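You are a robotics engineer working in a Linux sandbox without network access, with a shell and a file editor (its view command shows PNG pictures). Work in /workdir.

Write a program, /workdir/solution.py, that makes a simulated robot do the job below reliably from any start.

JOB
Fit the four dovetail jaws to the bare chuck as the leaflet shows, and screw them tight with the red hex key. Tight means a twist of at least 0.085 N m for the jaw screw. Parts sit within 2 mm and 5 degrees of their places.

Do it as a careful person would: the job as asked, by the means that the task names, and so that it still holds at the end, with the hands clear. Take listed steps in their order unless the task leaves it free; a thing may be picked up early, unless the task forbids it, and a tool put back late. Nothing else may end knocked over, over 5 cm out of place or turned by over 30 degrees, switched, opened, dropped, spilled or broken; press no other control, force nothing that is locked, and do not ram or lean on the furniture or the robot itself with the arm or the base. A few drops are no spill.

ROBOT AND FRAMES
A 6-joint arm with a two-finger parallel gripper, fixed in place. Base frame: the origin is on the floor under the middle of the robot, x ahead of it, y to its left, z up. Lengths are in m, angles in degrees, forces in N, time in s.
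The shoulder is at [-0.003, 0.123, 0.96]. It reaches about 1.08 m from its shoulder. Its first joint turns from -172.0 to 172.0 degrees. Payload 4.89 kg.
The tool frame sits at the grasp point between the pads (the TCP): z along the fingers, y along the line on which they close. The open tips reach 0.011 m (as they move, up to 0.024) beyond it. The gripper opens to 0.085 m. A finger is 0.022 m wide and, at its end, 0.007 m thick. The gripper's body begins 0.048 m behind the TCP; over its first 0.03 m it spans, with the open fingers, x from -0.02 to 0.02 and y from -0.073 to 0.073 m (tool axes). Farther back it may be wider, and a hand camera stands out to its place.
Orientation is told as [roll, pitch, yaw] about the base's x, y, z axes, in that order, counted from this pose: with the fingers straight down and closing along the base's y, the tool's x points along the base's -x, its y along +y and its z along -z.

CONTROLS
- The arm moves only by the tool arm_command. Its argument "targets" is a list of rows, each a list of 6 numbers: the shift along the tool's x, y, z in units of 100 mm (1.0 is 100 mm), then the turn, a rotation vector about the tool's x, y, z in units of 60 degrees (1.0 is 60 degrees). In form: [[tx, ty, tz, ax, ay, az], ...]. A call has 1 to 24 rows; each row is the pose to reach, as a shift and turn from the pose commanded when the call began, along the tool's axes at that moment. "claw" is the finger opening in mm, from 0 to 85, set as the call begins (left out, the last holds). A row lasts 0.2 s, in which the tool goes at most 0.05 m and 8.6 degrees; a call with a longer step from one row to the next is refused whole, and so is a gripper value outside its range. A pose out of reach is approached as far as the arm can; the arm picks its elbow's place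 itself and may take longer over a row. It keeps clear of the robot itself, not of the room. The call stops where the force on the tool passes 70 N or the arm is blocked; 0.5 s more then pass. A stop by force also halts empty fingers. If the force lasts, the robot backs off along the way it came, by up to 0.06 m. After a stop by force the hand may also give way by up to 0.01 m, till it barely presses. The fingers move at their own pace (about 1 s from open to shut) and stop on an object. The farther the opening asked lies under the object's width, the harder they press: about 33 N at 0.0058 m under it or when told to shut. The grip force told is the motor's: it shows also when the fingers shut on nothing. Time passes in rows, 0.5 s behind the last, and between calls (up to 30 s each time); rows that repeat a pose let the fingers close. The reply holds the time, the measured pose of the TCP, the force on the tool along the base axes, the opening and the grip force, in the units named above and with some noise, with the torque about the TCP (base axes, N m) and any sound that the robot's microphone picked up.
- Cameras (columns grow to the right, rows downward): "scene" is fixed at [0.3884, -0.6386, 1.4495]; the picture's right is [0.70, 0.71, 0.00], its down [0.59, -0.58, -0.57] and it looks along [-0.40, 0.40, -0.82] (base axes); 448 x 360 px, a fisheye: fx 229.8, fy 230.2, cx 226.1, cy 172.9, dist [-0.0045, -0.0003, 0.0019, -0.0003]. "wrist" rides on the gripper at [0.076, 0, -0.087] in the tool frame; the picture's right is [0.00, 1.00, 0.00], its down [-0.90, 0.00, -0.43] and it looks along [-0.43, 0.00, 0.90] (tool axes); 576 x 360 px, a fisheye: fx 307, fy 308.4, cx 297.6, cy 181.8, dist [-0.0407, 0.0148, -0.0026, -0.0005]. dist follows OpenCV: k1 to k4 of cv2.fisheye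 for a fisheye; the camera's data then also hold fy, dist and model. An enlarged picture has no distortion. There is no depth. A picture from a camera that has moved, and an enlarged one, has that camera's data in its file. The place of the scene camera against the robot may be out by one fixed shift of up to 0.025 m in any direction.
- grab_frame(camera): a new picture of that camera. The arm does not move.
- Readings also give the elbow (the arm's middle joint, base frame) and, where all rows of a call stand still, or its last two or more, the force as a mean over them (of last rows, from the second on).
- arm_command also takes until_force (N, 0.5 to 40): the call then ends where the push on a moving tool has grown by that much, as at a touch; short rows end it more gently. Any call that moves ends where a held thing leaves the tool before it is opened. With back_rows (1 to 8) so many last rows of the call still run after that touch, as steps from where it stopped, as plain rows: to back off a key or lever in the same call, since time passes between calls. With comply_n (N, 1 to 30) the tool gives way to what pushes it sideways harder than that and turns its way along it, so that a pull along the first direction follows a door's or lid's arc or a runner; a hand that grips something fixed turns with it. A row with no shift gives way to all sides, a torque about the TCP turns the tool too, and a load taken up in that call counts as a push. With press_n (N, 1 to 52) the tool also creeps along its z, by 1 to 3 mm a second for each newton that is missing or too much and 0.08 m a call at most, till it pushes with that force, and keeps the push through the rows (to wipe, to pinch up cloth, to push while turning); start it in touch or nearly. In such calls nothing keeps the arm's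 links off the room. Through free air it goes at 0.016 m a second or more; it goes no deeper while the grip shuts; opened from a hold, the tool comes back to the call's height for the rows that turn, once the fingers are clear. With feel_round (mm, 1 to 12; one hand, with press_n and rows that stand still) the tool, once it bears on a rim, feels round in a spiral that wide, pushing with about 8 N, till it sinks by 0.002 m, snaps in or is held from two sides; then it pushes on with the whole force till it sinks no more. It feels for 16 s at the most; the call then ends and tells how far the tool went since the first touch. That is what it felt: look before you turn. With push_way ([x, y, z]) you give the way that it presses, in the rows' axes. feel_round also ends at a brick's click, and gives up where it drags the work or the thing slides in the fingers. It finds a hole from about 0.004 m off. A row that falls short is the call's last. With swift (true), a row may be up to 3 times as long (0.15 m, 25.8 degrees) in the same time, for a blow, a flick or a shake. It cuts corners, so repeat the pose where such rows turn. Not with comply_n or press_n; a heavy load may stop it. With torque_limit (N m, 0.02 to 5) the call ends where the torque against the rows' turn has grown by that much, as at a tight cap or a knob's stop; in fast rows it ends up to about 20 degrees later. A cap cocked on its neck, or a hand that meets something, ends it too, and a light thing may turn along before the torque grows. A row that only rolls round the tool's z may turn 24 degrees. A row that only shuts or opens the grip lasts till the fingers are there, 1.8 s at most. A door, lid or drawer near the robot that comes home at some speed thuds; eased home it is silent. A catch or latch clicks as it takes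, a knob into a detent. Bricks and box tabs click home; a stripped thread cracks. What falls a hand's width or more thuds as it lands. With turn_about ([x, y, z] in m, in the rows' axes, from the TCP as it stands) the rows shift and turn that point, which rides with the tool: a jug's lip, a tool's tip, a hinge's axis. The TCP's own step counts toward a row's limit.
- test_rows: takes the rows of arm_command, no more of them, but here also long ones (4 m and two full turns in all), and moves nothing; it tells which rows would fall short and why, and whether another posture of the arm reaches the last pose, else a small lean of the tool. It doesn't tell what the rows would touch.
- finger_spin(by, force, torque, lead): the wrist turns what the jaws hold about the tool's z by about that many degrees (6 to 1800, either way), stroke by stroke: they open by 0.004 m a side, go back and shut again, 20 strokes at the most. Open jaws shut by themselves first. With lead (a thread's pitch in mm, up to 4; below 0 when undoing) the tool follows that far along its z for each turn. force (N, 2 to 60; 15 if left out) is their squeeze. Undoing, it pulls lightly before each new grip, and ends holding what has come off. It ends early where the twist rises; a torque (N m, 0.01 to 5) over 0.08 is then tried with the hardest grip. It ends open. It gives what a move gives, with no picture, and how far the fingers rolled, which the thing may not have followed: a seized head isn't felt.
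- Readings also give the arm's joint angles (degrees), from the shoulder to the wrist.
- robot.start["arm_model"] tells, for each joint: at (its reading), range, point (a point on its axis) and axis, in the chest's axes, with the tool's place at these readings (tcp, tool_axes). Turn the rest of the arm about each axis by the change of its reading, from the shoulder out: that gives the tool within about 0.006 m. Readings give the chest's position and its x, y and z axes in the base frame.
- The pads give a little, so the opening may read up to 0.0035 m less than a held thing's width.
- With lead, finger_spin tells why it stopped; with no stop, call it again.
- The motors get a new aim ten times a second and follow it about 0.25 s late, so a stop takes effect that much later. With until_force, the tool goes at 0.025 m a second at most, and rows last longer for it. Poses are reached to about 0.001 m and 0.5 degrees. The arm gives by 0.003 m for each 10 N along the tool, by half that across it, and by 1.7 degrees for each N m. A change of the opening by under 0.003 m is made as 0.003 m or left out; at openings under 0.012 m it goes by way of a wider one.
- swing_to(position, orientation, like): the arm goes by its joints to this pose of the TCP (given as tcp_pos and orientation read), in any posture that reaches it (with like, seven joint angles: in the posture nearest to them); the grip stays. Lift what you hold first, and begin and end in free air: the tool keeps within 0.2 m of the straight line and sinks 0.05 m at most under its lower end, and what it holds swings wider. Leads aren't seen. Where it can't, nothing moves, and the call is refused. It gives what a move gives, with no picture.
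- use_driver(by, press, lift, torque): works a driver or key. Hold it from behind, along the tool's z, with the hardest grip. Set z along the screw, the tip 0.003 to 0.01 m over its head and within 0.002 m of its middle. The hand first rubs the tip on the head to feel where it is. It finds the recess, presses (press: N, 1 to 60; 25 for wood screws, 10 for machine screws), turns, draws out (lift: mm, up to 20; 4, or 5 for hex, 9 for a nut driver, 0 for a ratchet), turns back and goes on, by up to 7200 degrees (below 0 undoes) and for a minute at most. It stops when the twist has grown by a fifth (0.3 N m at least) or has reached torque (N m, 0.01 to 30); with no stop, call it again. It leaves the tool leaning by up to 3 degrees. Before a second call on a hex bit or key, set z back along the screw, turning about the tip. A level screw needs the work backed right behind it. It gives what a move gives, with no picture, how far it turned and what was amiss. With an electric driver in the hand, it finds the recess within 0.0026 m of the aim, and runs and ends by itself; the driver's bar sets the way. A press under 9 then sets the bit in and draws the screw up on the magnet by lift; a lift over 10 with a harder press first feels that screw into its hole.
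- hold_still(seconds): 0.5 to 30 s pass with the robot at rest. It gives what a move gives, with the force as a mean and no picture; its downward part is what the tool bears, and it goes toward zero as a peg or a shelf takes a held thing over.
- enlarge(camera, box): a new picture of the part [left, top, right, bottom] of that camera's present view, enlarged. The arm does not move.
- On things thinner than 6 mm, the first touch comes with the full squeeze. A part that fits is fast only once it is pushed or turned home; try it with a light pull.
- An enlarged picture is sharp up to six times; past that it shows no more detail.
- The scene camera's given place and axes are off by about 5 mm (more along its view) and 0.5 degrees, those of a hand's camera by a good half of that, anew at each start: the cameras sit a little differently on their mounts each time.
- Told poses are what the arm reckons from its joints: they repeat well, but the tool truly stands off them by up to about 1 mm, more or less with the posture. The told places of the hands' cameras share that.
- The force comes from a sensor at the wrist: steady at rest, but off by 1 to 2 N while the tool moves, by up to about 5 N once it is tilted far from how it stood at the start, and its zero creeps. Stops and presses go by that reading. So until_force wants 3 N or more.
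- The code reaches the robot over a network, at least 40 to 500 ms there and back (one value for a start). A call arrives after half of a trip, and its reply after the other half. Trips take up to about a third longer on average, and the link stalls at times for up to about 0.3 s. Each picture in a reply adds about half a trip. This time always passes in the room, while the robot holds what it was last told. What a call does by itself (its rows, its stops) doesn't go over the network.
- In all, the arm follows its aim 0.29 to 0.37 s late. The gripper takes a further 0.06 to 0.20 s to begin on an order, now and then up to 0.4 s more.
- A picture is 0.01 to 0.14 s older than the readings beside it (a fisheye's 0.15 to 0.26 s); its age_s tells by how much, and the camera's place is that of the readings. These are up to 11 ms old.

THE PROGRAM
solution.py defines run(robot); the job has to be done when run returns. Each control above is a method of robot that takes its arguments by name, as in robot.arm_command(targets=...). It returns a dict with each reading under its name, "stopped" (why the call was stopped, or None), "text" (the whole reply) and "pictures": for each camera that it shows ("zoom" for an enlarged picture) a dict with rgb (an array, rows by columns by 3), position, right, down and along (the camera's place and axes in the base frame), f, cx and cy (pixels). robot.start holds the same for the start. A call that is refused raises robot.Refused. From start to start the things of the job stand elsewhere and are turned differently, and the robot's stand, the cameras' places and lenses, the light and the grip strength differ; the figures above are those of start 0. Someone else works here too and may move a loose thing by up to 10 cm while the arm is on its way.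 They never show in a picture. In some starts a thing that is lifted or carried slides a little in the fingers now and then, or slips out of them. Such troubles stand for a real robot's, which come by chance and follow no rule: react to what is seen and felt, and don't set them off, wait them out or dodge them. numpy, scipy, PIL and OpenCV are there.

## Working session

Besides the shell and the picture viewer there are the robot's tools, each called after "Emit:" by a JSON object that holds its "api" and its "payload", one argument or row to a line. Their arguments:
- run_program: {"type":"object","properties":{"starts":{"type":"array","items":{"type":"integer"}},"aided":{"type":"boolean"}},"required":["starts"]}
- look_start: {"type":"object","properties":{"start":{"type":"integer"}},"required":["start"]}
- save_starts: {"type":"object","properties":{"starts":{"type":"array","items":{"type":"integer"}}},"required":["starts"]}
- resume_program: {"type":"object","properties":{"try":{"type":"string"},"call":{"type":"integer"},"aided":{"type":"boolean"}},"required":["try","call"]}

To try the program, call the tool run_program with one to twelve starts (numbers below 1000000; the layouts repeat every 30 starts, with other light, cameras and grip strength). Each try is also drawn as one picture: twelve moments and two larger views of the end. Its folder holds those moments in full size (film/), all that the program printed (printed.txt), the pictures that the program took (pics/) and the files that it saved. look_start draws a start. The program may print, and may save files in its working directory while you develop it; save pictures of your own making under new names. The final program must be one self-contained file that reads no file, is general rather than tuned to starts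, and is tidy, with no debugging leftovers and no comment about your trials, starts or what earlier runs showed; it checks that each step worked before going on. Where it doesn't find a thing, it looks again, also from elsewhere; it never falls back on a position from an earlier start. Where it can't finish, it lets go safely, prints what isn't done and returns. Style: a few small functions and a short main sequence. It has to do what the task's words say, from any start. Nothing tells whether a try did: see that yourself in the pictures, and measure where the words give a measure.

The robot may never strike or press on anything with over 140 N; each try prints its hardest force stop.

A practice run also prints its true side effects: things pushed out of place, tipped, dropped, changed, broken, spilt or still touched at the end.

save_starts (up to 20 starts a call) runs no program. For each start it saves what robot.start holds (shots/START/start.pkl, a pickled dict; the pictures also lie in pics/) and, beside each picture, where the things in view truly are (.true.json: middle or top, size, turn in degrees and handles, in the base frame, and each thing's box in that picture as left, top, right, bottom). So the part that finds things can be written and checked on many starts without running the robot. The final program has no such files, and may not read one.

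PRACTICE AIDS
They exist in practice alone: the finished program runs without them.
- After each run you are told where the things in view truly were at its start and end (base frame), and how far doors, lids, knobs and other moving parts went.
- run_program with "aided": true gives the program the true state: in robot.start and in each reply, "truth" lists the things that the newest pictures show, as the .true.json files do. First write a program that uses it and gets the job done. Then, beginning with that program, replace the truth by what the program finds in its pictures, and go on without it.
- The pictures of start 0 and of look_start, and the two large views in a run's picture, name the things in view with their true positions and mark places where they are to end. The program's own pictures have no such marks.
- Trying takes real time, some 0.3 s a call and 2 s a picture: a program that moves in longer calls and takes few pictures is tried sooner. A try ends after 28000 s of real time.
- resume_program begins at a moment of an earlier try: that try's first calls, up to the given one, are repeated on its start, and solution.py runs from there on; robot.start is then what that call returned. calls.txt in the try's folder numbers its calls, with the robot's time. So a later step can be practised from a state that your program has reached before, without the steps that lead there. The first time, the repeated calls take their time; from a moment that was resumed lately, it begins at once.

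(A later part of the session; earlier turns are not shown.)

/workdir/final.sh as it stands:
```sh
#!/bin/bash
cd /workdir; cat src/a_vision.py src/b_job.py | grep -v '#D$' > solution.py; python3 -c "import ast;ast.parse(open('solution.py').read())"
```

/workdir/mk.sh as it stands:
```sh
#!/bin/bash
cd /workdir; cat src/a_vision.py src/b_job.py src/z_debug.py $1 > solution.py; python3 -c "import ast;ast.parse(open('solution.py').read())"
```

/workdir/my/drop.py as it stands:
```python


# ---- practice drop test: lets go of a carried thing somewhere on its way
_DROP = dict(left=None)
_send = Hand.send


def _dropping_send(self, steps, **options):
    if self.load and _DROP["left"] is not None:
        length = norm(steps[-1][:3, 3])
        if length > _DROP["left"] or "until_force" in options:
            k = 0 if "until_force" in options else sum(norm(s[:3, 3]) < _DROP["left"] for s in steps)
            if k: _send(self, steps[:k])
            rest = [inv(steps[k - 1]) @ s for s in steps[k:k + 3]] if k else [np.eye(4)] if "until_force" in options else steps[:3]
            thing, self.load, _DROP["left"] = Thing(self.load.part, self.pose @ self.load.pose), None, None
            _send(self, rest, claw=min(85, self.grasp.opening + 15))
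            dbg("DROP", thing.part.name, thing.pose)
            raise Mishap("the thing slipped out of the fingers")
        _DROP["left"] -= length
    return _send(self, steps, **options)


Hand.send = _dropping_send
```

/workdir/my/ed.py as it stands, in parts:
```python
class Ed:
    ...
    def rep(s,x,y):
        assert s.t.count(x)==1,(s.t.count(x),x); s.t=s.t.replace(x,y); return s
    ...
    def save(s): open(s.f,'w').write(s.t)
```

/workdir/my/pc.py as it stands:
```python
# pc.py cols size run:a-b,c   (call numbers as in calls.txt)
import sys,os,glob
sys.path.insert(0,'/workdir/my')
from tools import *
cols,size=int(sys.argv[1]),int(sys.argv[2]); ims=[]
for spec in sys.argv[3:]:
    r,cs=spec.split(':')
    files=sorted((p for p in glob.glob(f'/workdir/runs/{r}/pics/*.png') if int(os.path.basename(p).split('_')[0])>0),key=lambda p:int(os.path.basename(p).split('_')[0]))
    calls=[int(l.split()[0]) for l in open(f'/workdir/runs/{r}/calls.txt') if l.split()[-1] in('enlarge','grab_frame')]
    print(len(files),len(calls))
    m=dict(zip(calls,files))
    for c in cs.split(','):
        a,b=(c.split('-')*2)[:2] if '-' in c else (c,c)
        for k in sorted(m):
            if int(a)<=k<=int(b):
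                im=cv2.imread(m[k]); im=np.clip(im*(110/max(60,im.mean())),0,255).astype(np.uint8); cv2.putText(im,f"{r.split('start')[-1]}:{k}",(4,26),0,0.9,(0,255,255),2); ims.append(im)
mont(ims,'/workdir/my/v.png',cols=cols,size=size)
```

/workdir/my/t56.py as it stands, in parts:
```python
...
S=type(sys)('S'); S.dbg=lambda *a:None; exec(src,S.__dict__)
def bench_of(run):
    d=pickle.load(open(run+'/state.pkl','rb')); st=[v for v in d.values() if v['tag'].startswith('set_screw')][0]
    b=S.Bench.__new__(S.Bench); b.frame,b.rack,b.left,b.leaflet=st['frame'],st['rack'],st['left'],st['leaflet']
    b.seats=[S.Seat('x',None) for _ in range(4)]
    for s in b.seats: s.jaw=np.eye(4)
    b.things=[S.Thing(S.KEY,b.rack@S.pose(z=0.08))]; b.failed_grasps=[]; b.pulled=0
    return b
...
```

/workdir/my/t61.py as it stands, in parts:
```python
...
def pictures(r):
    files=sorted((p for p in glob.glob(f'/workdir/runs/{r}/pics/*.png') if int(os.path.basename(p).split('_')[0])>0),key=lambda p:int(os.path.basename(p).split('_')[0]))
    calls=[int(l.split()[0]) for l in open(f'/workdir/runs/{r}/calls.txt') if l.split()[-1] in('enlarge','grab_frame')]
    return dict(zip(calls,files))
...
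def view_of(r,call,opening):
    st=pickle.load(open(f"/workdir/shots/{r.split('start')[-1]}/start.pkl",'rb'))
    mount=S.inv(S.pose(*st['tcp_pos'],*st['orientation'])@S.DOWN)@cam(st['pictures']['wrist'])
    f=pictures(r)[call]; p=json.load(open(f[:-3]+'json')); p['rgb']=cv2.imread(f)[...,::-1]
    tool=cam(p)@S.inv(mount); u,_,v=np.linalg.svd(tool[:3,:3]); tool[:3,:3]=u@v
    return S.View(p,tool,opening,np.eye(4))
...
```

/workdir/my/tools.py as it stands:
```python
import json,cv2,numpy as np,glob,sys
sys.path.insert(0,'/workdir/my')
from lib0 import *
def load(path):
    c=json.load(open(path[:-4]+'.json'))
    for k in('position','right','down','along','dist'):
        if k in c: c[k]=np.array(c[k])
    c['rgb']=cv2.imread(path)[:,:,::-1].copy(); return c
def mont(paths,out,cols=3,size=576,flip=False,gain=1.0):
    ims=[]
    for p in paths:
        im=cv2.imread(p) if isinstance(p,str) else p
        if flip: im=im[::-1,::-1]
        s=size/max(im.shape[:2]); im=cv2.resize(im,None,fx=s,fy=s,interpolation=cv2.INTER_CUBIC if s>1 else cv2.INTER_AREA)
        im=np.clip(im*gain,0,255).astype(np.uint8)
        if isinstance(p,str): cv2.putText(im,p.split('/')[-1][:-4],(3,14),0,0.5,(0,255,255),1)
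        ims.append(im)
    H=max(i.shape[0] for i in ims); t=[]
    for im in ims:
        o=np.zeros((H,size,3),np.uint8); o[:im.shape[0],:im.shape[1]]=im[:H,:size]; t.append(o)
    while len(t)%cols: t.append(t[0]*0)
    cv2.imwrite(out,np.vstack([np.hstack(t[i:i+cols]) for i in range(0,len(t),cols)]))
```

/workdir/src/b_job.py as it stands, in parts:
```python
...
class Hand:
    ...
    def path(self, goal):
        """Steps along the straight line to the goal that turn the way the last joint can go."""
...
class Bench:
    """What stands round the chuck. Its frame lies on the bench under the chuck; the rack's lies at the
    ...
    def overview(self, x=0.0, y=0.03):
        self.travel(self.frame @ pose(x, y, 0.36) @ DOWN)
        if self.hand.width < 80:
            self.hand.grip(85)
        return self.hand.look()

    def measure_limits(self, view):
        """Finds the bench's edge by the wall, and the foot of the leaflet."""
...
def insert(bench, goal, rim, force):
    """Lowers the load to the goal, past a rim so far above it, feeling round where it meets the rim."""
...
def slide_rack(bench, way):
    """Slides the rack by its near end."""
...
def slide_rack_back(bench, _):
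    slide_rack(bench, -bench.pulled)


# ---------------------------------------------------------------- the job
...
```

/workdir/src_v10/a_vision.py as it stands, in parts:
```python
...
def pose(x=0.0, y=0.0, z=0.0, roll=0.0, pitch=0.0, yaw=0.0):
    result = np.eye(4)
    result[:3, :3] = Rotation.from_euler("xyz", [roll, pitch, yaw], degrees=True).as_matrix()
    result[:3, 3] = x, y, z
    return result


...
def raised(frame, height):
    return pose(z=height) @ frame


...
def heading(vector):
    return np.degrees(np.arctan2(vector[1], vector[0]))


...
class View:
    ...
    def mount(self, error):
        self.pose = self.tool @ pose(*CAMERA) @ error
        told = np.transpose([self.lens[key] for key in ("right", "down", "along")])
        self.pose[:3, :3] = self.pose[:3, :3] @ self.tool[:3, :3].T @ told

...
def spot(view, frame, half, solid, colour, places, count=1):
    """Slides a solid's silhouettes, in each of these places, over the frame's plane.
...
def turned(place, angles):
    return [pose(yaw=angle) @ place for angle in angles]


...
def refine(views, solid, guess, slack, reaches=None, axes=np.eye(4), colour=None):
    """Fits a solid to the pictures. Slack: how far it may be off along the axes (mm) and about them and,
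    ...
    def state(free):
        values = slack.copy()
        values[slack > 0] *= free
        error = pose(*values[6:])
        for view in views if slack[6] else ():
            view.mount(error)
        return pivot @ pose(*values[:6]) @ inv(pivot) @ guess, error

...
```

```bash
cd /workdir; cat > my/t64.py <<'E'
import sys; sys.path.insert(0,'/workdir/my')
from t61 import *
r='044_start121'
P=sorted(pictures(r))
views=[view_of(r,c,85) for c in P[3:8]]
sc,g=S.spot(views[0],S.pose(*views[2].tool[:2,3],S.SLIDE_Z),0.03,S.SLIDES,S.DARK,S.turned(S.pose(),range(0,90,2)))[0]
chuck,share,err=S.refine(views,S.SLIDES,g,(5,5,0,0,0,3,3,3,4,0.4,0.4,0.4),(9,6,4,2.5,1.5,1,0.8))
chuck=chuck @ S.pose(yaw=90 * round((S.heading(chuck[:, 3]) - S.heading(chuck[:, 0])) / 90))
b=S.Bench.__new__(S.Bench); b.frame=S.raised(chuck,S.BENCH_Z-S.SLIDE_Z); v=view_of(r,18,85); v.mount(err); b.measure_limits(v)
old=bench_of('runs/038_start91'); print(b.left,b.leaflet,old.left,old.leaflet,old.frame[:3,3],b.frame[:3,3])
v=view_of(r,581,85); v.mount(err); sc,rack=S.spot(v,old.rack,0.02,S.KEY_HOLE,S.DARK,[S.pose()])[0]; print(sc,rack[:3,3],old.rack[:3,3])
seats=[(chuck@S.pose(z=-0.003,yaw=y),True,y==-90) for y in(-90,90,0,180)]
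pickle.dump({0:dict(tag='x',error=err,frame=b.frame,rack=rack,pulled=np.zeros(3),left=b.left,leaflet=b.leaflet,vacated=[],seats=seats)},open(f'runs/{r}/state.pkl','wb'))
E
python3 my/t64.py; python3 my/mkresume.py 044_start121 503 "h = bench.hand; h.grasp = KEY.grasps[0]; h.load = Thing(KEY, inv(h.grasp.pose)); h.measure();;step(bench, bench.seats[1], screw_is_tight, turn_screw);;drop_key(bench, 0.2)" && ./mk.sh my/resume.py; mv runs/044_start121/state.pkl my/state121.pkl
```

```text
0.26 (np.float64(-0.08333333333333341), np.float64(0.2)) 0.264 (np.float64(-0.08333333333333341), np.float64(0.2)) [0.67990837 0.07433982 0.74      ] [0.68033259 0.07511338 0.74      ]
0.8880768 [ 0.79657979 -0.04612478  0.77      ] [ 0.7958718  -0.04700725  0.77      ]
```

Emit:
{"api": "resume_program", "payload": {
  "try": "044_start121",
  "call": 503
}}

```text
start 121: the program ran to its end; ended at 1809 s after 300 calls; force stops 0; side effects: cj key on the floor; picture: runs/046_start121/film.png
truly, at the start (base frame, m): dovetail jaw middle [0.715, 0.231, 0.753], turned 86.0 degrees; dovetail jaw middle [0.511, 0.319, 0.753], turned -45.0 degrees; dovetail jaw middle [0.538, 0.214, 0.753], turned -28.0 degrees; dovetail jaw middle [0.814, 0.185, 0.753], turned 30.0 degrees; jaw screw middle [0.652, -0.063, 0.774], turned -174.0 degrees; jaw screw middle [0.697, -0.058, 0.774], turned -174.0 degrees
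truly, at the end (base frame, m): dovetail jaw middle [0.68, 0.107, 0.829], turned 90.0 degrees; dovetail jaw middle [0.648, 0.075, 0.829], turned -179.0 degrees; dovetail jaw middle [0.68, 0.042, 0.828], turned -90.0 degrees; dovetail jaw middle [0.713, 0.075, 0.829], turned 1.0 degrees; jaw screw middle [0.641, 0.075, 0.827], turned 178.0 degrees; miniature volcano bowl middle [0.52, -0.2, 0.751], turned -70.0 degrees; cherry egg cup middle [0.605, -0.2, 0.76], turned -90.0 degrees; screw rack middle [0.696, -0.059, 0.758], turned -84.0 degrees; purpleheart ring box middle [0.52, -0.285, 0.76], turned -90.0 degrees; walnut napkin ring middle [0.605, -0.285, 0.756], turned -90.0 degrees
truly, parts that move: postal carton left bottom flap turns from 90 (shut) to 0 (open) degrees: 0 at the start, 0 to 0 on the way, 0 at the end; postal carton left wall turns from 90 (shut) to 0 (open) degrees: 2 at the start, 2 to 2 on the way, 2 at the end; postal carton left top flap turns from 90 (shut) to 0 (open) degrees: 0 at the start, 0 to 0 on the way, 0 at the end
Trying again: the key slipped out of the fingers.
Trying again: the thing slipped out of the fingers.
```

```bash
cd /workdir; grep '##' runs/046_start121/log.txt | cut -c1-220; cat my/lg.py | head -20
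```

```text
## 4 t1126 measure key (0.330 0.850) <0.8 -0.1 26.4 -0.4 1.9 -0.0>
## 7 t1132 measure key (0.790 0.820) <0.7 -0.0 27.8 -0.2 1.2 -0.0>
## 10 t1138 key hole 0.386 <-3.5 8.0 0.0 0.0 0.0 0.0>
## 10 t1138 homes (0.234 0.369) 1.223
## 12 t1139 measure key (0.750 0.810) <1.0 0.1 26.2 -0.1 1.8 -0.0>
## 19 t1149 touch key (1.306 -0.462 28.465)
## 20 t1159 MISHAP the key slipped out of the fingers
## 26 t1166 read key 0.903 0.872 <795.5 -43.0 850.0 0.0 0.0 96.3>
## 26 t1166 plan key -59.767 <795.5 -43.0 850.0 0.0 0.0 96.3> <795.5 -43.0 838.0 -180.0 0.0 96.3> 30 0.000
## 29 t1172 read key 0.867 0.905 <796.1 -39.7 850.0 0.0 0.0 94.3>
## 39 t1187 measure key (0.540 0.800) <0.2 0.0 -1.4 -0.3 -2.2 -0.1>
## 42 t1198 measure key (0.860 0.860) <0.6 0.0 -1.1 -0.4 -2.3 -0.0>
## 42 t1198 tip (-3.265 0.776 92.835)
## 47 t1205 head (-0.200 1.144 -2.915)
## 53 t1273 measure key (0.840 0.840) <0.0 0.1 -0.6 -0.3 -3.8 -0.0>
## 56 t1279 key hole 0.888 <0.6 0.2 0.0 0.0 0.0 0.0>
## 56 t1279 homes (0.229 0.363) 3.846
## 58 t1280 measure key (0.880 0.880) <0.5 0.1 4.0 -0.3 -1.4 -0.1>
## 65 t1291 touch key (-0.538 -0.481 2.035)
## 66 t1292 felt (-0.526 -0.406 2.036)
## 68 t1296 plan key -59.767 <796.4 -45.5 850.0 0.0 0.0 96.3> <796.4 -45.5 838.0 180.0 0.0 96.3> 30 0.000
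## 72 t1300 read key 0.912 1.000 <799.1 -48.5 850.0 0.0 0.0 96.0>
## 79 t1312 measure key (0.760 0.820) <1.5 -0.2 -2.4 -0.5 0.0 0.3>
## 82 t1321 measure key (0.850 0.850) <1.7 -0.1 -2.0 -0.4 -0.1 0.3>
## 82 t1321 tip (1.532 0.497 92.047)
## 87 t1329 head (-0.579 -0.632 -3.743)
## 93 t1396 measure key (0.780 0.830) <1.7 -0.1 -2.3 -0.0 0.2 0.3>
## 93 t1396 tip (2.032 -0.100 91.693)
## 98 t1404 head (-0.558 -0.582 -3.398)
## 104 t1449 measure key (0.870 0.870) <1.6 -0.1 -2.3 0.1 0.5 0.3>
## 104 t1449 tip (2.495 -0.272 91.649)
## 109 t1456 head (-0.188 -0.419 -3.246)
## 114 t1475 down <0.3 0.0 -0.9 0.0 0.0 -0.0>
## 116 t1476 measure key (0.850 0.850) <1.4 -0.0 -2.5 0.5 0.6 0.3>
## 116 t1476 tip (2.453 -0.893 91.522)
## 121 t1484 head (-0.343 -0.075 -4.206)
## 126 t1503 down <0.2 0.0 -0.4 0.0 0.0 -0.0>
## 126 t1503 STEP OK turn_screw None
## 130 t1507 read key 0.680 0.427 <696.6 179.3 850.0 0.0 0.0 55.8>
## 133 t1510 read key 0.616 0.342 <658.3 178.9 850.0 0.0 0.0 56.2>
## 134 t1510 read key 0.390 0.268 <569.2 -135.2 850.0 0.0 0.0 100.5>
## 137 t1514 read key 0.422 0.279 <588.6 -111.7 850.0 0.0 0.0 109.1>
## 138 t1514 read key 0.635 0.364 <676.3 203.2 850.0 0.0 0.0 56.1>
## 141 t1518 read key 0.666 0.364 <695.1 147.2 850.0 0.0 0.0 56.2>
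## 144 t1521 read key 0.365 0.315 <571.0 -181.6 850.0 0.0 0.0 112.8>
## 157 t1549 study key 0.900 (0.736 0.204 0.746) 0.775 <721.1 215.3 747.9 86.3 -0.9 -124.9> 86.279 0.738
## 157 t1549 hunt key
## 157 t1549 plan key 27.022 <721.1 215.3 749.7 86.3 -0.9 -124.9> <724.9 212.6 758.3 180.0 20.0 145.1> 83 66.279
## 161 t1573 key hole 0.893 <0.0 0.5 0.0 0.0 0.0 0.0>
## 174 t1592 measure key (0.780 0.800) <1.6 -0.0 1.6 0.2 -3.2 -0.1>
## 174 t1592 homes () 69.485
## 174 t1592 park key -1.498 <707.3 235.1 747.9 90.0 -0.2 -90.0> 69.485
## 187 t1614 read key 0.676 0.396 <692.9 198.7 850.0 0.0 0.0 90.4>
## 190 t1617 read key 0.640 0.323 <655.4 208.7 850.0 0.0 0.0 89.9>
## 191 t1617 read key 0.404 0.262 <577.5 -140.5 850.0 0.0 0.0 122.6>
## 194 t1620 read key 0.656 0.409 <672.5 223.5 850.0 0.0 0.0 90.2>
## 195 t1620 read key 0.470 0.227 <521.9 -195.3 850.0 0.0 0.0 111.2>
## 198 t1624 read key 0.656 0.369 <693.7 165.8 850.0 0.0 0.0 90.8>
## 201 t1627 read key 0.366 0.342 <571.0 -181.5 850.0 0.0 0.0 116.4>
## 208 t1644 study key 0.892 (0.727 0.235 0.748) 0.784 <708.5 235.4 746.6 86.7 -0.1 -89.4> 86.726 0.738
## 208 t1644 hunt key
## 208 t1644 plan key 22.483 <708.5 235.4 748.8 86.7 -0.1 -89.4> <714.8 235.5 759.7 -180.0 40.0 -179.4> 83 46.726
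## 211 t1669 key hole 0.892 <-0.3 -0.2 0.0 0.0 0.0 0.0>
## 224 t1690 measure key (0.540 0.960) <6.9 -0.2 5.8 -0.2 -1.5 -0.4>
## 224 t1690 homes (0.186 0.268 0.464 inf) 48.245
## 230 t1701 measure key (0.950 0.950) <7.3 -0.0 6.0 -0.1 -3.9 -0.4>
## 237 t1711 touch key (-20.994 -0.427 16.859)
## 238 t1719 felt (0.785 1.532 1.845)
## 240 t1722 plan key -59.967 <796.1 -45.9 850.0 0.0 0.0 -23.7> <796.1 -45.9 838.0 180.0 0.0 156.3> 30 0.000
## 245 t1731 read key 0.917 0.897 <795.2 -42.2 850.0 0.0 0.0 -23.6>
## 255 t1746 measure key (0.870 0.870) <0.9 0.1 -2.7 -0.7 0.3 0.1>
## 258 t1752 DROP key <718.9 42.9 975.0 -2.4 -0.7 -15.1>
## 258 t1752 MISHAP the thing slipped out of the fingers
## 259 t1752 STEP OK act None
## 265 t1760 read key 0.392 0.289 <569.1 -135.5 850.0 0.0 0.0 102.4>
## 268 t1762 read key 0.418 0.385 <584.0 -132.1 850.0 0.0 0.0 86.2>
## 269 t1762 read key 0.430 0.273 <522.9 -178.0 850.0 0.0 0.0 96.7>
## 274 t1769 read key 0.369 0.282 <571.6 -181.2 850.0 0.0 0.0 112.5>
## 279 t1779 read key 0.404 0.278 <576.4 -138.6 850.0 0.0 0.0 122.9>
## 282 t1782 read key 0.416 0.408 <585.2 -132.8 850.0 0.0 0.0 87.7>
## 287 t1788 read key 0.364 0.324 <570.9 -182.1 850.0 0.0 0.0 116.5>
## 292 t1798 read key 0.403 0.378 <583.2 -149.2 850.0 0.0 0.0 124.4>
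## 295 t1801 read key 0.420 0.385 <584.3 -132.0 850.0 0.0 0.0 85.6>
## 300 t1808 read key 0.365 0.329 <572.1 -181.8 850.0 0.0 0.0 114.8>
## 300 t1808 plan key inf
## 300 t1808 DEFEAT put_key_back a key is nowhere to be seen
import sys,re
run,a,b=sys.argv[1],int(sys.argv[2]),int(sys.argv[3]); W=int(sys.argv[4]) if len(sys.argv)>4 else 260
import glob; run=glob.glob('/workdir/runs/'+run+'*')[0] if not '_' in run else '/workdir/runs/'+run
for l in open(run+'/log.txt'):
    m=re.match(r'(## )?(\d+)',l)
    if m and a<=int(m[2])<=b:
        l=re.sub(r'mean force: \[[^]]*\]( \| )?','',l); l=l.replace('the force on the tool changed by as much as was asked; the commanded pose now lies on the row\'s line, as far along as the tool got','TOUCH')
        l=re.sub(r"'camera': 'wrist',? ?|'box': \[[^]]*\]",'',l); l=l.replace(', ',',').replace("'",'').replace(' !! \n','\n')
        print(l.rstrip()[:W])
```

View /workdir/runs/046_start121/film.png

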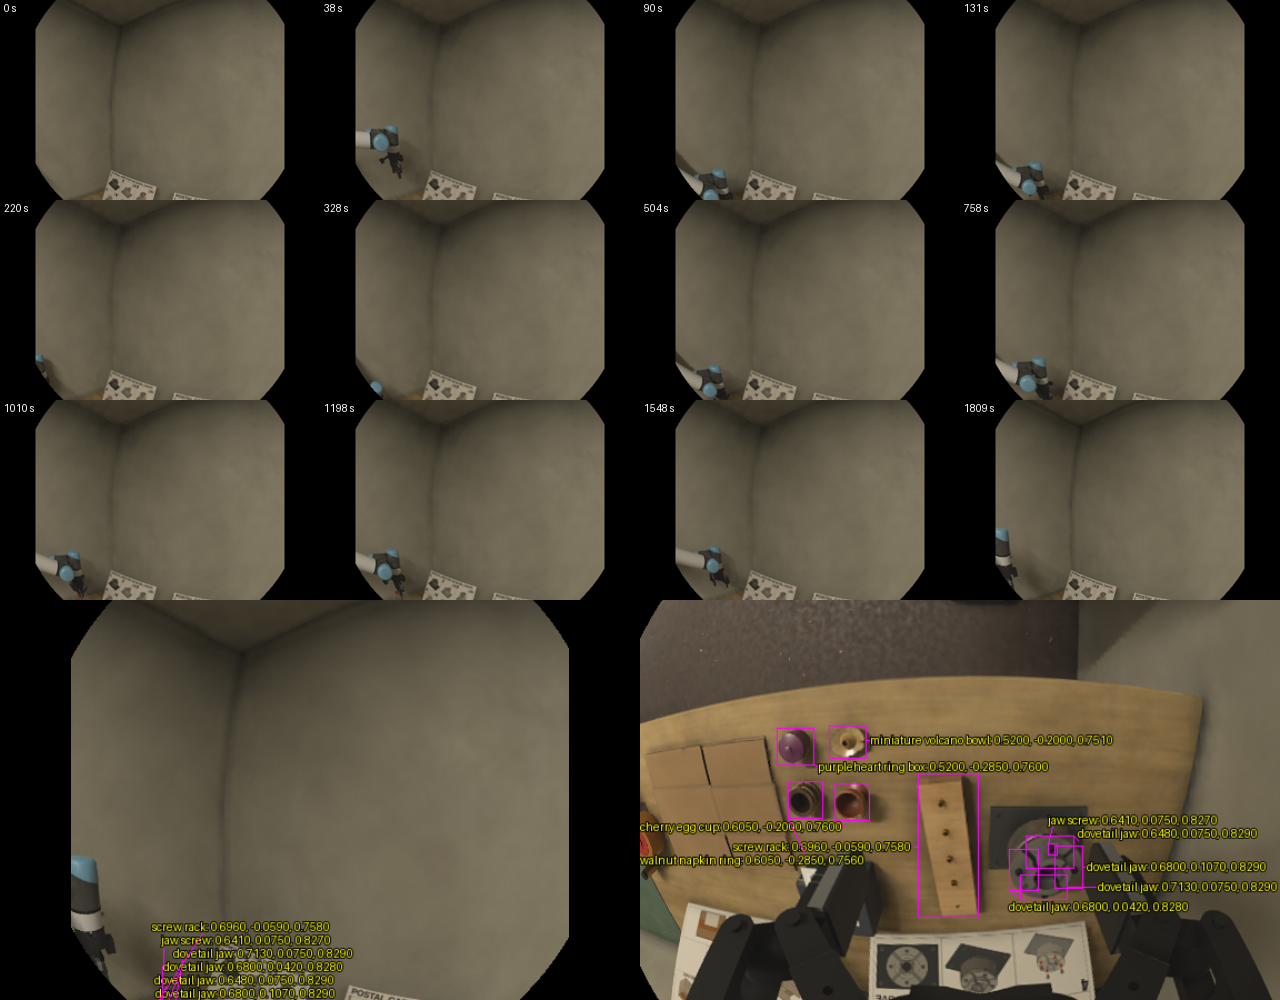

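```bash
cd /workdir; ./final.sh; md5sum solution.py; grep -c dbg solution.py; awk 'length>130' solution.py; cp -r src src_v11; cp solution.py src_v11/solution_final.py; ls runs/044_start123/film; python3 - <<'E'
calls=[l.split() for l in open('runs/044_start123/calls.txt')]
print(' '.join((c[0]+{'grab_frame':'g','use_driver':'D','enlarge':''}[c[-1]]) for c in calls[-190:] if c[-1] in('enlarge','grab_frame','use_driver')))
E
```

```text
cb575277fe501c889fcd1e4c143eb7f8  solution.py
0
00_0s.png
01_37s.png
02_92s.png
03_135s.png
04_198s.png
05_309s.png
06_426s.png
07_787s.png
08_973s.png
09_1177s.png
10_1503s.png
11_1755s.png
438 440 448 452 459D 463 470D 474 481D 484 486 493D 496 498 505D 509 516D 520 527D 530 532 536D 540 547D 551 558D 562 569D 573 580D 583 585 592D 595 599 601 616g 617
```

View /workdir/runs/044_start123/film.png

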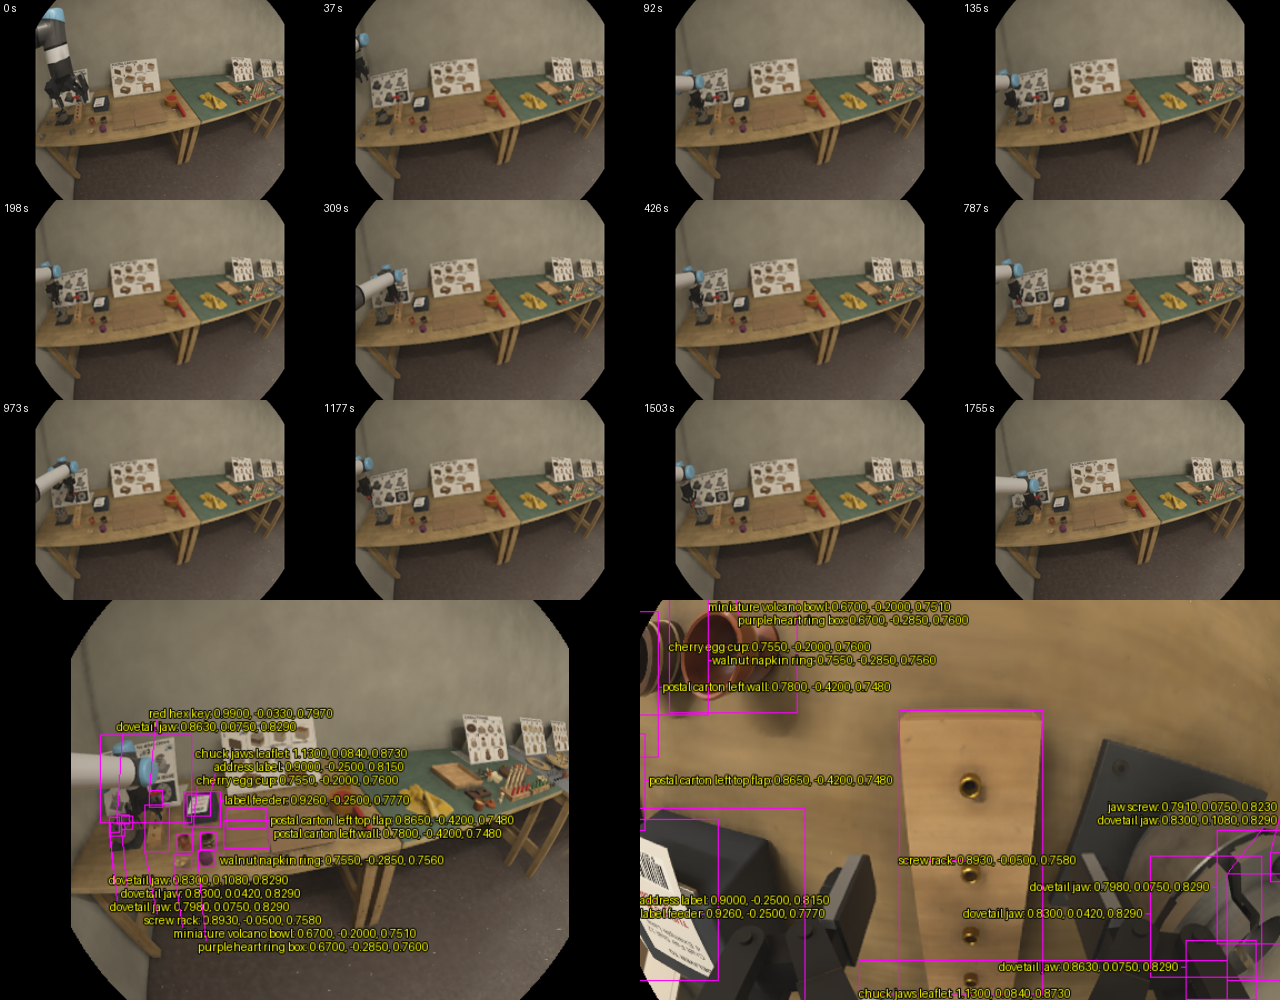

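```bash
cd /workdir; tail -22 runs/044_start123/calls.txt | tr '\n' ';'; python3 my/pc.py 4 380 044_start123:484,496,530,583,595,601,616,617; cat $(ls runs/044_start123/pics/*.json | sort -V | tail -2)
```

```text
603 1718.9 s arm_command;604 1720.1 s arm_command;605 1721.3 s arm_command;606 1722.6 s arm_command;607 1723.8 s arm_command;608 1726.2 s arm_command;609 1727.8 s arm_command;610 1729.7 s arm_command;611 1731.3 s arm_command;612 1732.5 s arm_command;613 1734.0 s arm_command;614 1737.1 s arm_command;615 1738.9 s arm_command;616 1739.0 s grab_frame;617 1739.8 s enlarge;618 1742.3 s arm_command;619 1744.0 s arm_command;620 1746.6 s arm_command;621 1748.7 s arm_command;622 1751.7 s arm_command;623 1753.2 s arm_command;624 1754.8 s arm_command;114 114
{"position": [0.7534, 0.1042, 1.188], "right": [-0.0012, 1.0, -0.0041], "down": [0.9024, 0.0028, 0.4308], "along": [0.4308, -0.0032, -0.9024], "f": 307.0, "cx": 297.6, "cy": 181.8, "fy": 308.4, "dist": [-0.0407, 0.0148, -0.0026, -0.0005], "model": "fisheye", "age_s": 0.216}{"position": [0.7534, 0.1042, 1.1879], "right": [-0.0012, 1.0, -0.0041], "down": [0.9024, 0.0028, 0.4308], "along": [0.4308, -0.0032, -0.9024], "f": 1549.6, "cx": 875.6, "cy": 246.3, "age_s": 0.222}
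```

View /workdir/my/v.png

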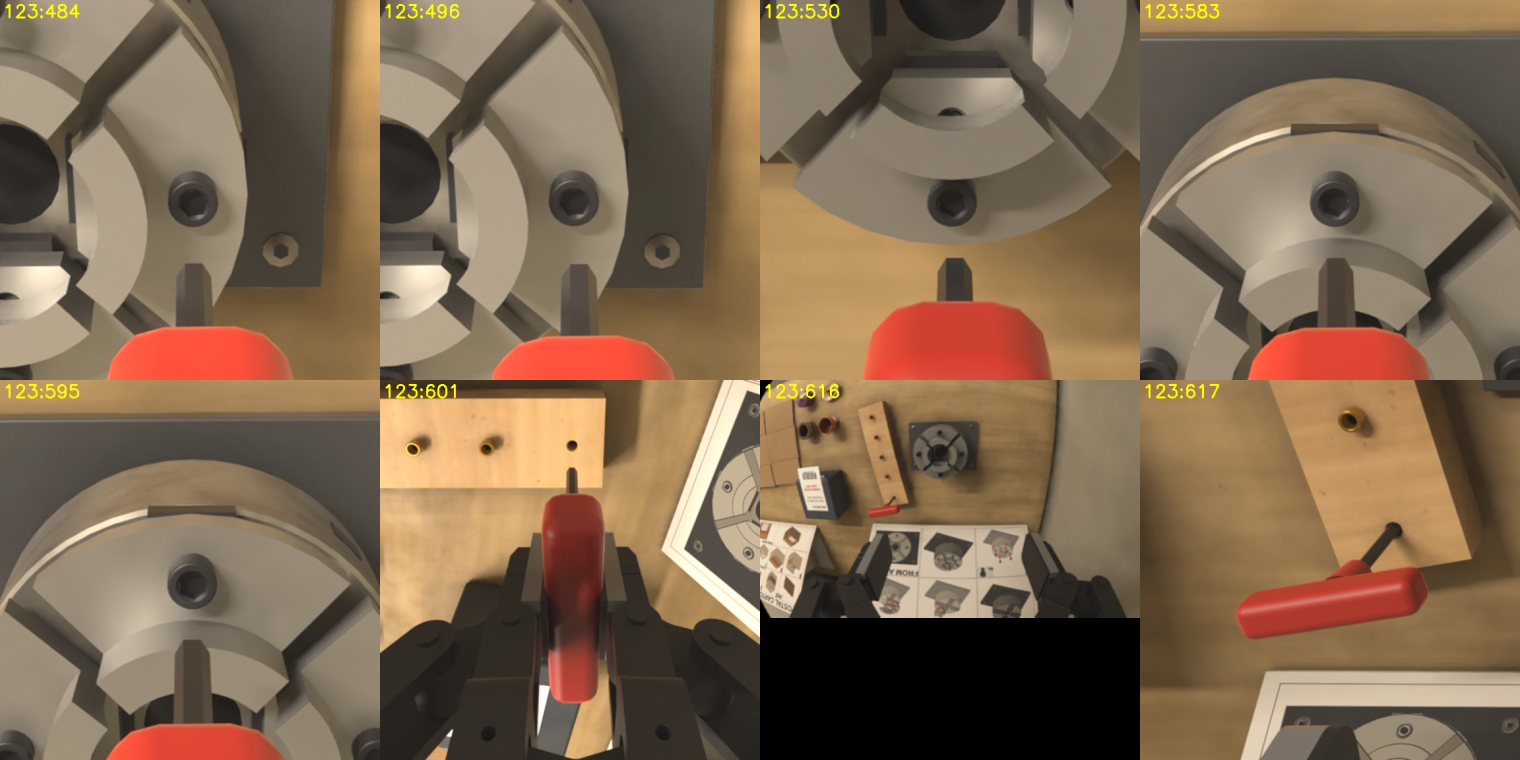

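```bash
cd /workdir; python3 - <<'E'
import sys; sys.path.insert(0,'/workdir/my')
from ed import Ed
e=Ed('b_job.py')
e.rep('''    slide_rack(bench, -bench.pulled)
''','''    slide_rack(bench, -bench.pulled)
    bench.overview()
''')
e.save()
E
./final.sh; md5sum solution.py; cp src/* src_v11/ 2>/dev/null; cp solution.py src_v11/solution_final.py
```

```text
e1941aa11b0184f026285d14d8772069  solution.py
```

Emit:
{"api": "run_program", "payload": {
  "starts": [130,131,132,133,134]
}}

```text
start 130: the program ran to its end; ended at 1846 s after 586 calls; force stops 0; side effects: none; picture: runs/047_start130/film.png
truly, at the start (base frame, m): dovetail jaw middle [0.914, 0.015, 0.753], turned -49.0 degrees; dovetail jaw middle [0.617, -0.068, 0.753], turned -47.0 degrees; dovetail jaw middle [0.651, 0.123, 0.753], turned -52.0 degrees; dovetail jaw middle [0.897, 0.106, 0.753], turned -115.0 degrees; miniature volcano bowl middle [0.62, -0.25, 0.751], turned -70.0 degrees; cherry egg cup middle [0.705, -0.25, 0.76], turned -90.0 degrees; purpleheart ring box middle [0.62, -0.335, 0.76], turned -90.0 degrees; walnut napkin ring middle [0.705, -0.335, 0.756], turned -90.0 degrees
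truly, at the end (base frame, m): dovetail jaw middle [0.813, 0.025, 0.829], turned 0.0 degrees; dovetail jaw middle [0.78, 0.057, 0.829], turned 90.0 degrees; dovetail jaw middle [0.78, -0.008, 0.829], turned -90.0 degrees; dovetail jaw middle [0.748, 0.025, 0.829], turned 180.0 degrees; jaw screw middle [0.741, 0.025, 0.823], turned -175.0 degrees; jaw screw middle [0.819, 0.025, 0.823], turned 133.0 degrees; jaw screw middle [0.78, 0.064, 0.823], turned -87.0 degrees; jaw screw middle [0.78, -0.014, 0.823], turned 94.0 degrees; red hex key middle [0.917, -0.077, 0.797], turned -65.0 degrees; screw rack middle [0.826, -0.118, 0.758], turned -65.0 degrees; chuck jaws leaflet middle [1.076, -0.079, 0.873], turned -94.0 degrees
truly, parts that move: postal carton left bottom flap turns from 90 (shut) to 0 (open) degrees: 0 at the start, 0 to 0 on the way, 0 at the end; postal carton left wall turns from 90 (shut) to 0 (open) degrees: 2 at the start, 2 to 2 on the way, 2 at the end; postal carton front bottom flap turns from 90 (shut) to 0 (open) degrees: 0 at the start, 0 to 0 on the way, 0 at the end
Trying again: the jaw slipped out of the fingers.
All four jaws are fitted and screwed tight, and the key is back in the rack.

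start 131: the program ran to its end; ended at 1504 s after 525 calls; force stops 0; side effects: none; picture: runs/047_start131/film.png
truly, at the start (base frame, m): dovetail jaw middle [0.625, 0.235, 0.753], turned 3.0 degrees; dovetail jaw middle [0.657, 0.039, 0.753], turned -21.0 degrees; dovetail jaw middle [0.902, 0.124, 0.753], turned 125.0 degrees; dovetail jaw middle [0.742, 0.222, 0.753], turned 147.0 degrees
truly, at the end (base frame, m): dovetail jaw middle [0.813, 0.075, 0.829], turned 0.0 degrees; dovetail jaw middle [0.78, 0.042, 0.829], turned -90.0 degrees; dovetail jaw middle [0.747, 0.075, 0.829], turned -180.0 degrees; dovetail jaw middle [0.78, 0.107, 0.829], turned 89.0 degrees; jaw screw middle [0.741, 0.075, 0.823], turned 156.0 degrees; jaw screw middle [0.78, 0.114, 0.823], turned -117.0 degrees; jaw screw middle [0.78, 0.036, 0.823], turned 60.0 degrees; red hex key middle [0.91, -0.119, 0.797], turned -93.0 degrees; screw rack middle [0.809, -0.114, 0.758], turned -93.0 degrees; chuck jaws leaflet middle [1.097, 0.084, 0.873], turned -87.0 degrees
truly, parts that move: postal carton left top flap turns from 90 (shut) to 0 (open) degrees: 0 at the start, 0 to 0 on the way, 0 at the end; postal carton left wall turns from 90 (shut) to 0 (open) degrees: 2 at the start, 2 to 2 on the way, 2 at the end; postal carton left bottom flap turns from 90 (shut) to 0 (open) degrees: 0 at the start, 0 to 0 on the way, 0 at the end; postal carton front top flap turns from 90 (shut) to 0 (open) degrees: 0 at the start, 0 to 0 on the way, 0 at the end
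All four jaws are fitted and screwed tight, and the key is back in the rack.

start 132: the program ran to its end; ended at 1610 s after 483 calls; force stops 0; side effects: none; picture: runs/047_start132/film.png
truly, at the start (base frame, m): dovetail jaw middle [0.568, 0.048, 0.753], turned -11.0 degrees; dovetail jaw middle [0.819, 0.179, 0.753], turned 12.0 degrees; dovetail jaw middle [0.638, 0.28, 0.753], turned 53.0 degrees; dovetail jaw middle [0.54, 0.144, 0.753], turned -19.0 degrees; jaw screw middle [0.551, -0.051, 0.774], turned 175.0 degrees; red hex key middle [0.742, -0.068, 0.797], turned -95.0 degrees; screw rack middle [0.642, -0.059, 0.758], turned -95.0 degrees; cherry egg cup middle [0.605, -0.15, 0.76], turned -90.0 degrees; miniature volcano bowl middle [0.52, -0.15, 0.751], turned -70.0 degrees
truly, at the end (base frame, m): dovetail jaw middle [0.647, 0.125, 0.829], turned -180.0 degrees; dovetail jaw middle [0.713, 0.125, 0.829], turned 0.0 degrees; dovetail jaw middle [0.68, 0.158, 0.829], turned 90.0 degrees; dovetail jaw middle [0.68, 0.092, 0.829], turned -90.0 degrees; jaw screw middle [0.641, 0.125, 0.823], turned 149.0 degrees; jaw screw middle [0.719, 0.125, 0.823], turned 153.0 degrees; jaw screw middle [0.68, 0.164, 0.823], turned -112.0 degrees; jaw screw middle [0.68, 0.086, 0.823], turned 70.0 degrees; red hex key middle [0.742, -0.07, 0.797], turned -96.0 degrees; screw rack middle [0.642, -0.059, 0.758], turned -95.0 degrees; chuck jaws leaflet middle [1.025, 0.091, 0.873], turned -91.0 degrees
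truly, parts that move: postal carton left bottom flap turns from 90 (shut) to 0 (open) degrees: 0 at the start, 0 to 0 on the way, 0 at the end; postal carton left wall turns from 90 (shut) to 0 (open) degrees: 2 at the start, 2 to 2 on the way, 2 at the end; postal carton left top flap turns from 90 (shut) to 0 (open) degrees: 0 at the start, 0 to 0 on the way, 0 at the end
All four jaws are fitted and screwed tight, and the key is back in the rack.

start 133: the program ran to its end; ended at 1958 s after 678 calls; force stops 0; side effects: none; picture: runs/047_start133/film.png
truly, at the start (base frame, m): dovetail jaw middle [0.7, 0.309, 0.753], turned -158.0 degrees; dovetail jaw middle [0.606, 0.389, 0.753], turned -128.0 degrees; dovetail jaw middle [0.881, 0.266, 0.753], turned 162.0 degrees; dovetail jaw middle [0.607, 0.167, 0.753], turned 16.0 degrees; purpleheart ring box middle [0.57, -0.185, 0.76], turned -90.0 degrees; miniature volcano bowl middle [0.57, -0.1, 0.751], turned -70.0 degrees; postal carton left bottom flap middle [0.595, -0.32, 0.748], turned to 0.0 degrees (shut 90.0, open 0.0); walnut napkin ring middle [0.655, -0.185, 0.756], turned -90.0 degrees; postal carton front bottom flap middle [0.591, -0.35, 0.742], turned to 0.0 degrees (shut 90.0, open 0.0); cherry egg cup middle [0.655, -0.1, 0.76], turned -90.0 degrees; postal carton left wall middle [0.68, -0.32, 0.748], turned to 2.0 degrees (shut 90.0, open 0.0)
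truly, at the end (base frame, m): dovetail jaw middle [0.73, 0.142, 0.829], turned -90.0 degrees; dovetail jaw middle [0.697, 0.175, 0.829], turned 180.0 degrees; dovetail jaw middle [0.73, 0.207, 0.829], turned 90.0 degrees; dovetail jaw middle [0.763, 0.174, 0.829], turned 0.0 degrees; jaw screw middle [0.691, 0.175, 0.823], turned 105.0 degrees; jaw screw middle [0.769, 0.175, 0.823], turned -179.0 degrees; jaw screw middle [0.73, 0.214, 0.823], turned -112.0 degrees; jaw screw middle [0.73, 0.136, 0.823], turned 62.0 degrees; red hex key middle [0.861, 0.054, 0.797], turned -75.0 degrees; screw rack middle [0.765, 0.027, 0.758], turned -74.0 degrees; chuck jaws leaflet middle [1.04, 0.057, 0.873], turned -96.0 degrees
truly, parts that move: postal carton left bottom flap turns from 90 (shut) to 0 (open) degrees: 0 at the start, 0 to 0 on the way, 0 at the end; postal carton front bottom flap turns from 90 (shut) to 0 (open) degrees: 0 at the start, 0 to 0 on the way, 0 at the end; postal carton left wall turns from 90 (shut) to 0 (open) degrees: 2 at the start, 2 to 2 on the way, 2 at the end
Trying again: the jaw slipped out of the fingers.
Trying again: the jaw slipped out of the fingers.
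Trying again: the jaw slipped out of the fingers.
Trying again: stopped in row 4: the held thing left the tool; the commanded pose is now the measured one.
All four jaws are fitted and screwed tight, and the key is back in the rack.

start 134: the program ran to its end; ended at 1655 s after 569 calls; force stops 0; side effects: none; picture: runs/047_start134/film.png
truly, at the start (base frame, m): dovetail jaw middle [0.735, 0.223, 0.753], turned -9.0 degrees; dovetail jaw middle [0.587, 0.302, 0.753], turned -148.0 degrees; dovetail jaw middle [0.679, 0.334, 0.753], turned -145.0 degrees; dovetail jaw middle [0.761, 0.098, 0.753], turned -45.0 degrees; jaw screw middle [0.481, -0.046, 0.774], turned -166.0 degrees; jaw screw middle [0.526, -0.035, 0.774], turned -166.0 degrees
truly, at the end (base frame, m): dovetail jaw middle [0.663, 0.125, 0.829], turned 0.0 degrees; dovetail jaw middle [0.63, 0.158, 0.829], turned 90.0 degrees; dovetail jaw middle [0.597, 0.125, 0.829], turned 179.0 degrees; dovetail jaw middle [0.63, 0.092, 0.829], turned -90.0 degrees; jaw screw middle [0.591, 0.125, 0.823], turned 152.0 degrees; jaw screw middle [0.669, 0.125, 0.823], turned 153.0 degrees; jaw screw middle [0.63, 0.164, 0.823], turned -113.0 degrees; jaw screw middle [0.63, 0.086, 0.823], turned 18.0 degrees; red hex key middle [0.666, 0.002, 0.797], turned -75.0 degrees; screw rack middle [0.57, -0.023, 0.758], turned -75.0 degrees; chuck jaws leaflet middle [0.959, 0.059, 0.873], turned -86.0 degrees
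All four jaws are fitted and screwed tight, and the key is back in the rack.
```

```bash
cd /workdir; cat > my/fin.py <<'E'
# last close-up of each screw, per run
import sys; sys.path.insert(0,'/workdir/my')
from tools import *
import glob,os,json
ims=[]
for r in sys.argv[1:]:
    files=sorted((p for p in glob.glob(f'/workdir/runs/{r}/pics/*.png') if int(os.path.basename(p).split('_')[0])>0),key=lambda p:int(os.path.basename(p).split('_')[0]))
    L=[l.split() for l in open(f'/workdir/runs/{r}/calls.txt')]
    calls=[int(l[0]) for l in L if l[-1] in('enlarge','grab_frame')]; m=dict(zip(calls,files))
    last={}
    for l in L:
        if l[-1]=='use_driver':
            nxt=[c for c in calls if c>int(l[0])][0]; j=json.load(open(m[nxt][:-3]+'json'))
            if j['f']>1100:
                p=np.array(j['position'][:2]); k=next((k for k in last if np.hypot(*(p-k))<0.02),tuple(p)); last[k]=nxt
    row=list(last.values())[:4]; row+= [None]*(4-len(row))
    for c in row+[calls[-1]]:
        im=cv2.imread(m[c]) if c else np.zeros((100,100,3),np.uint8); im=np.clip(im*(110/max(60,im.mean())),0,255).astype(np.uint8); cv2.putText(im,f"{r.split('start')[-1]}:{c}",(4,40),0,1.4,(0,255,255),3); ims.append(im)
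mont(ims,'/workdir/my/v.png',cols=5,size=200)
E
python3 my/fin.py 047_start13{0,1,2,3,4}
```

```text
(no output)
```

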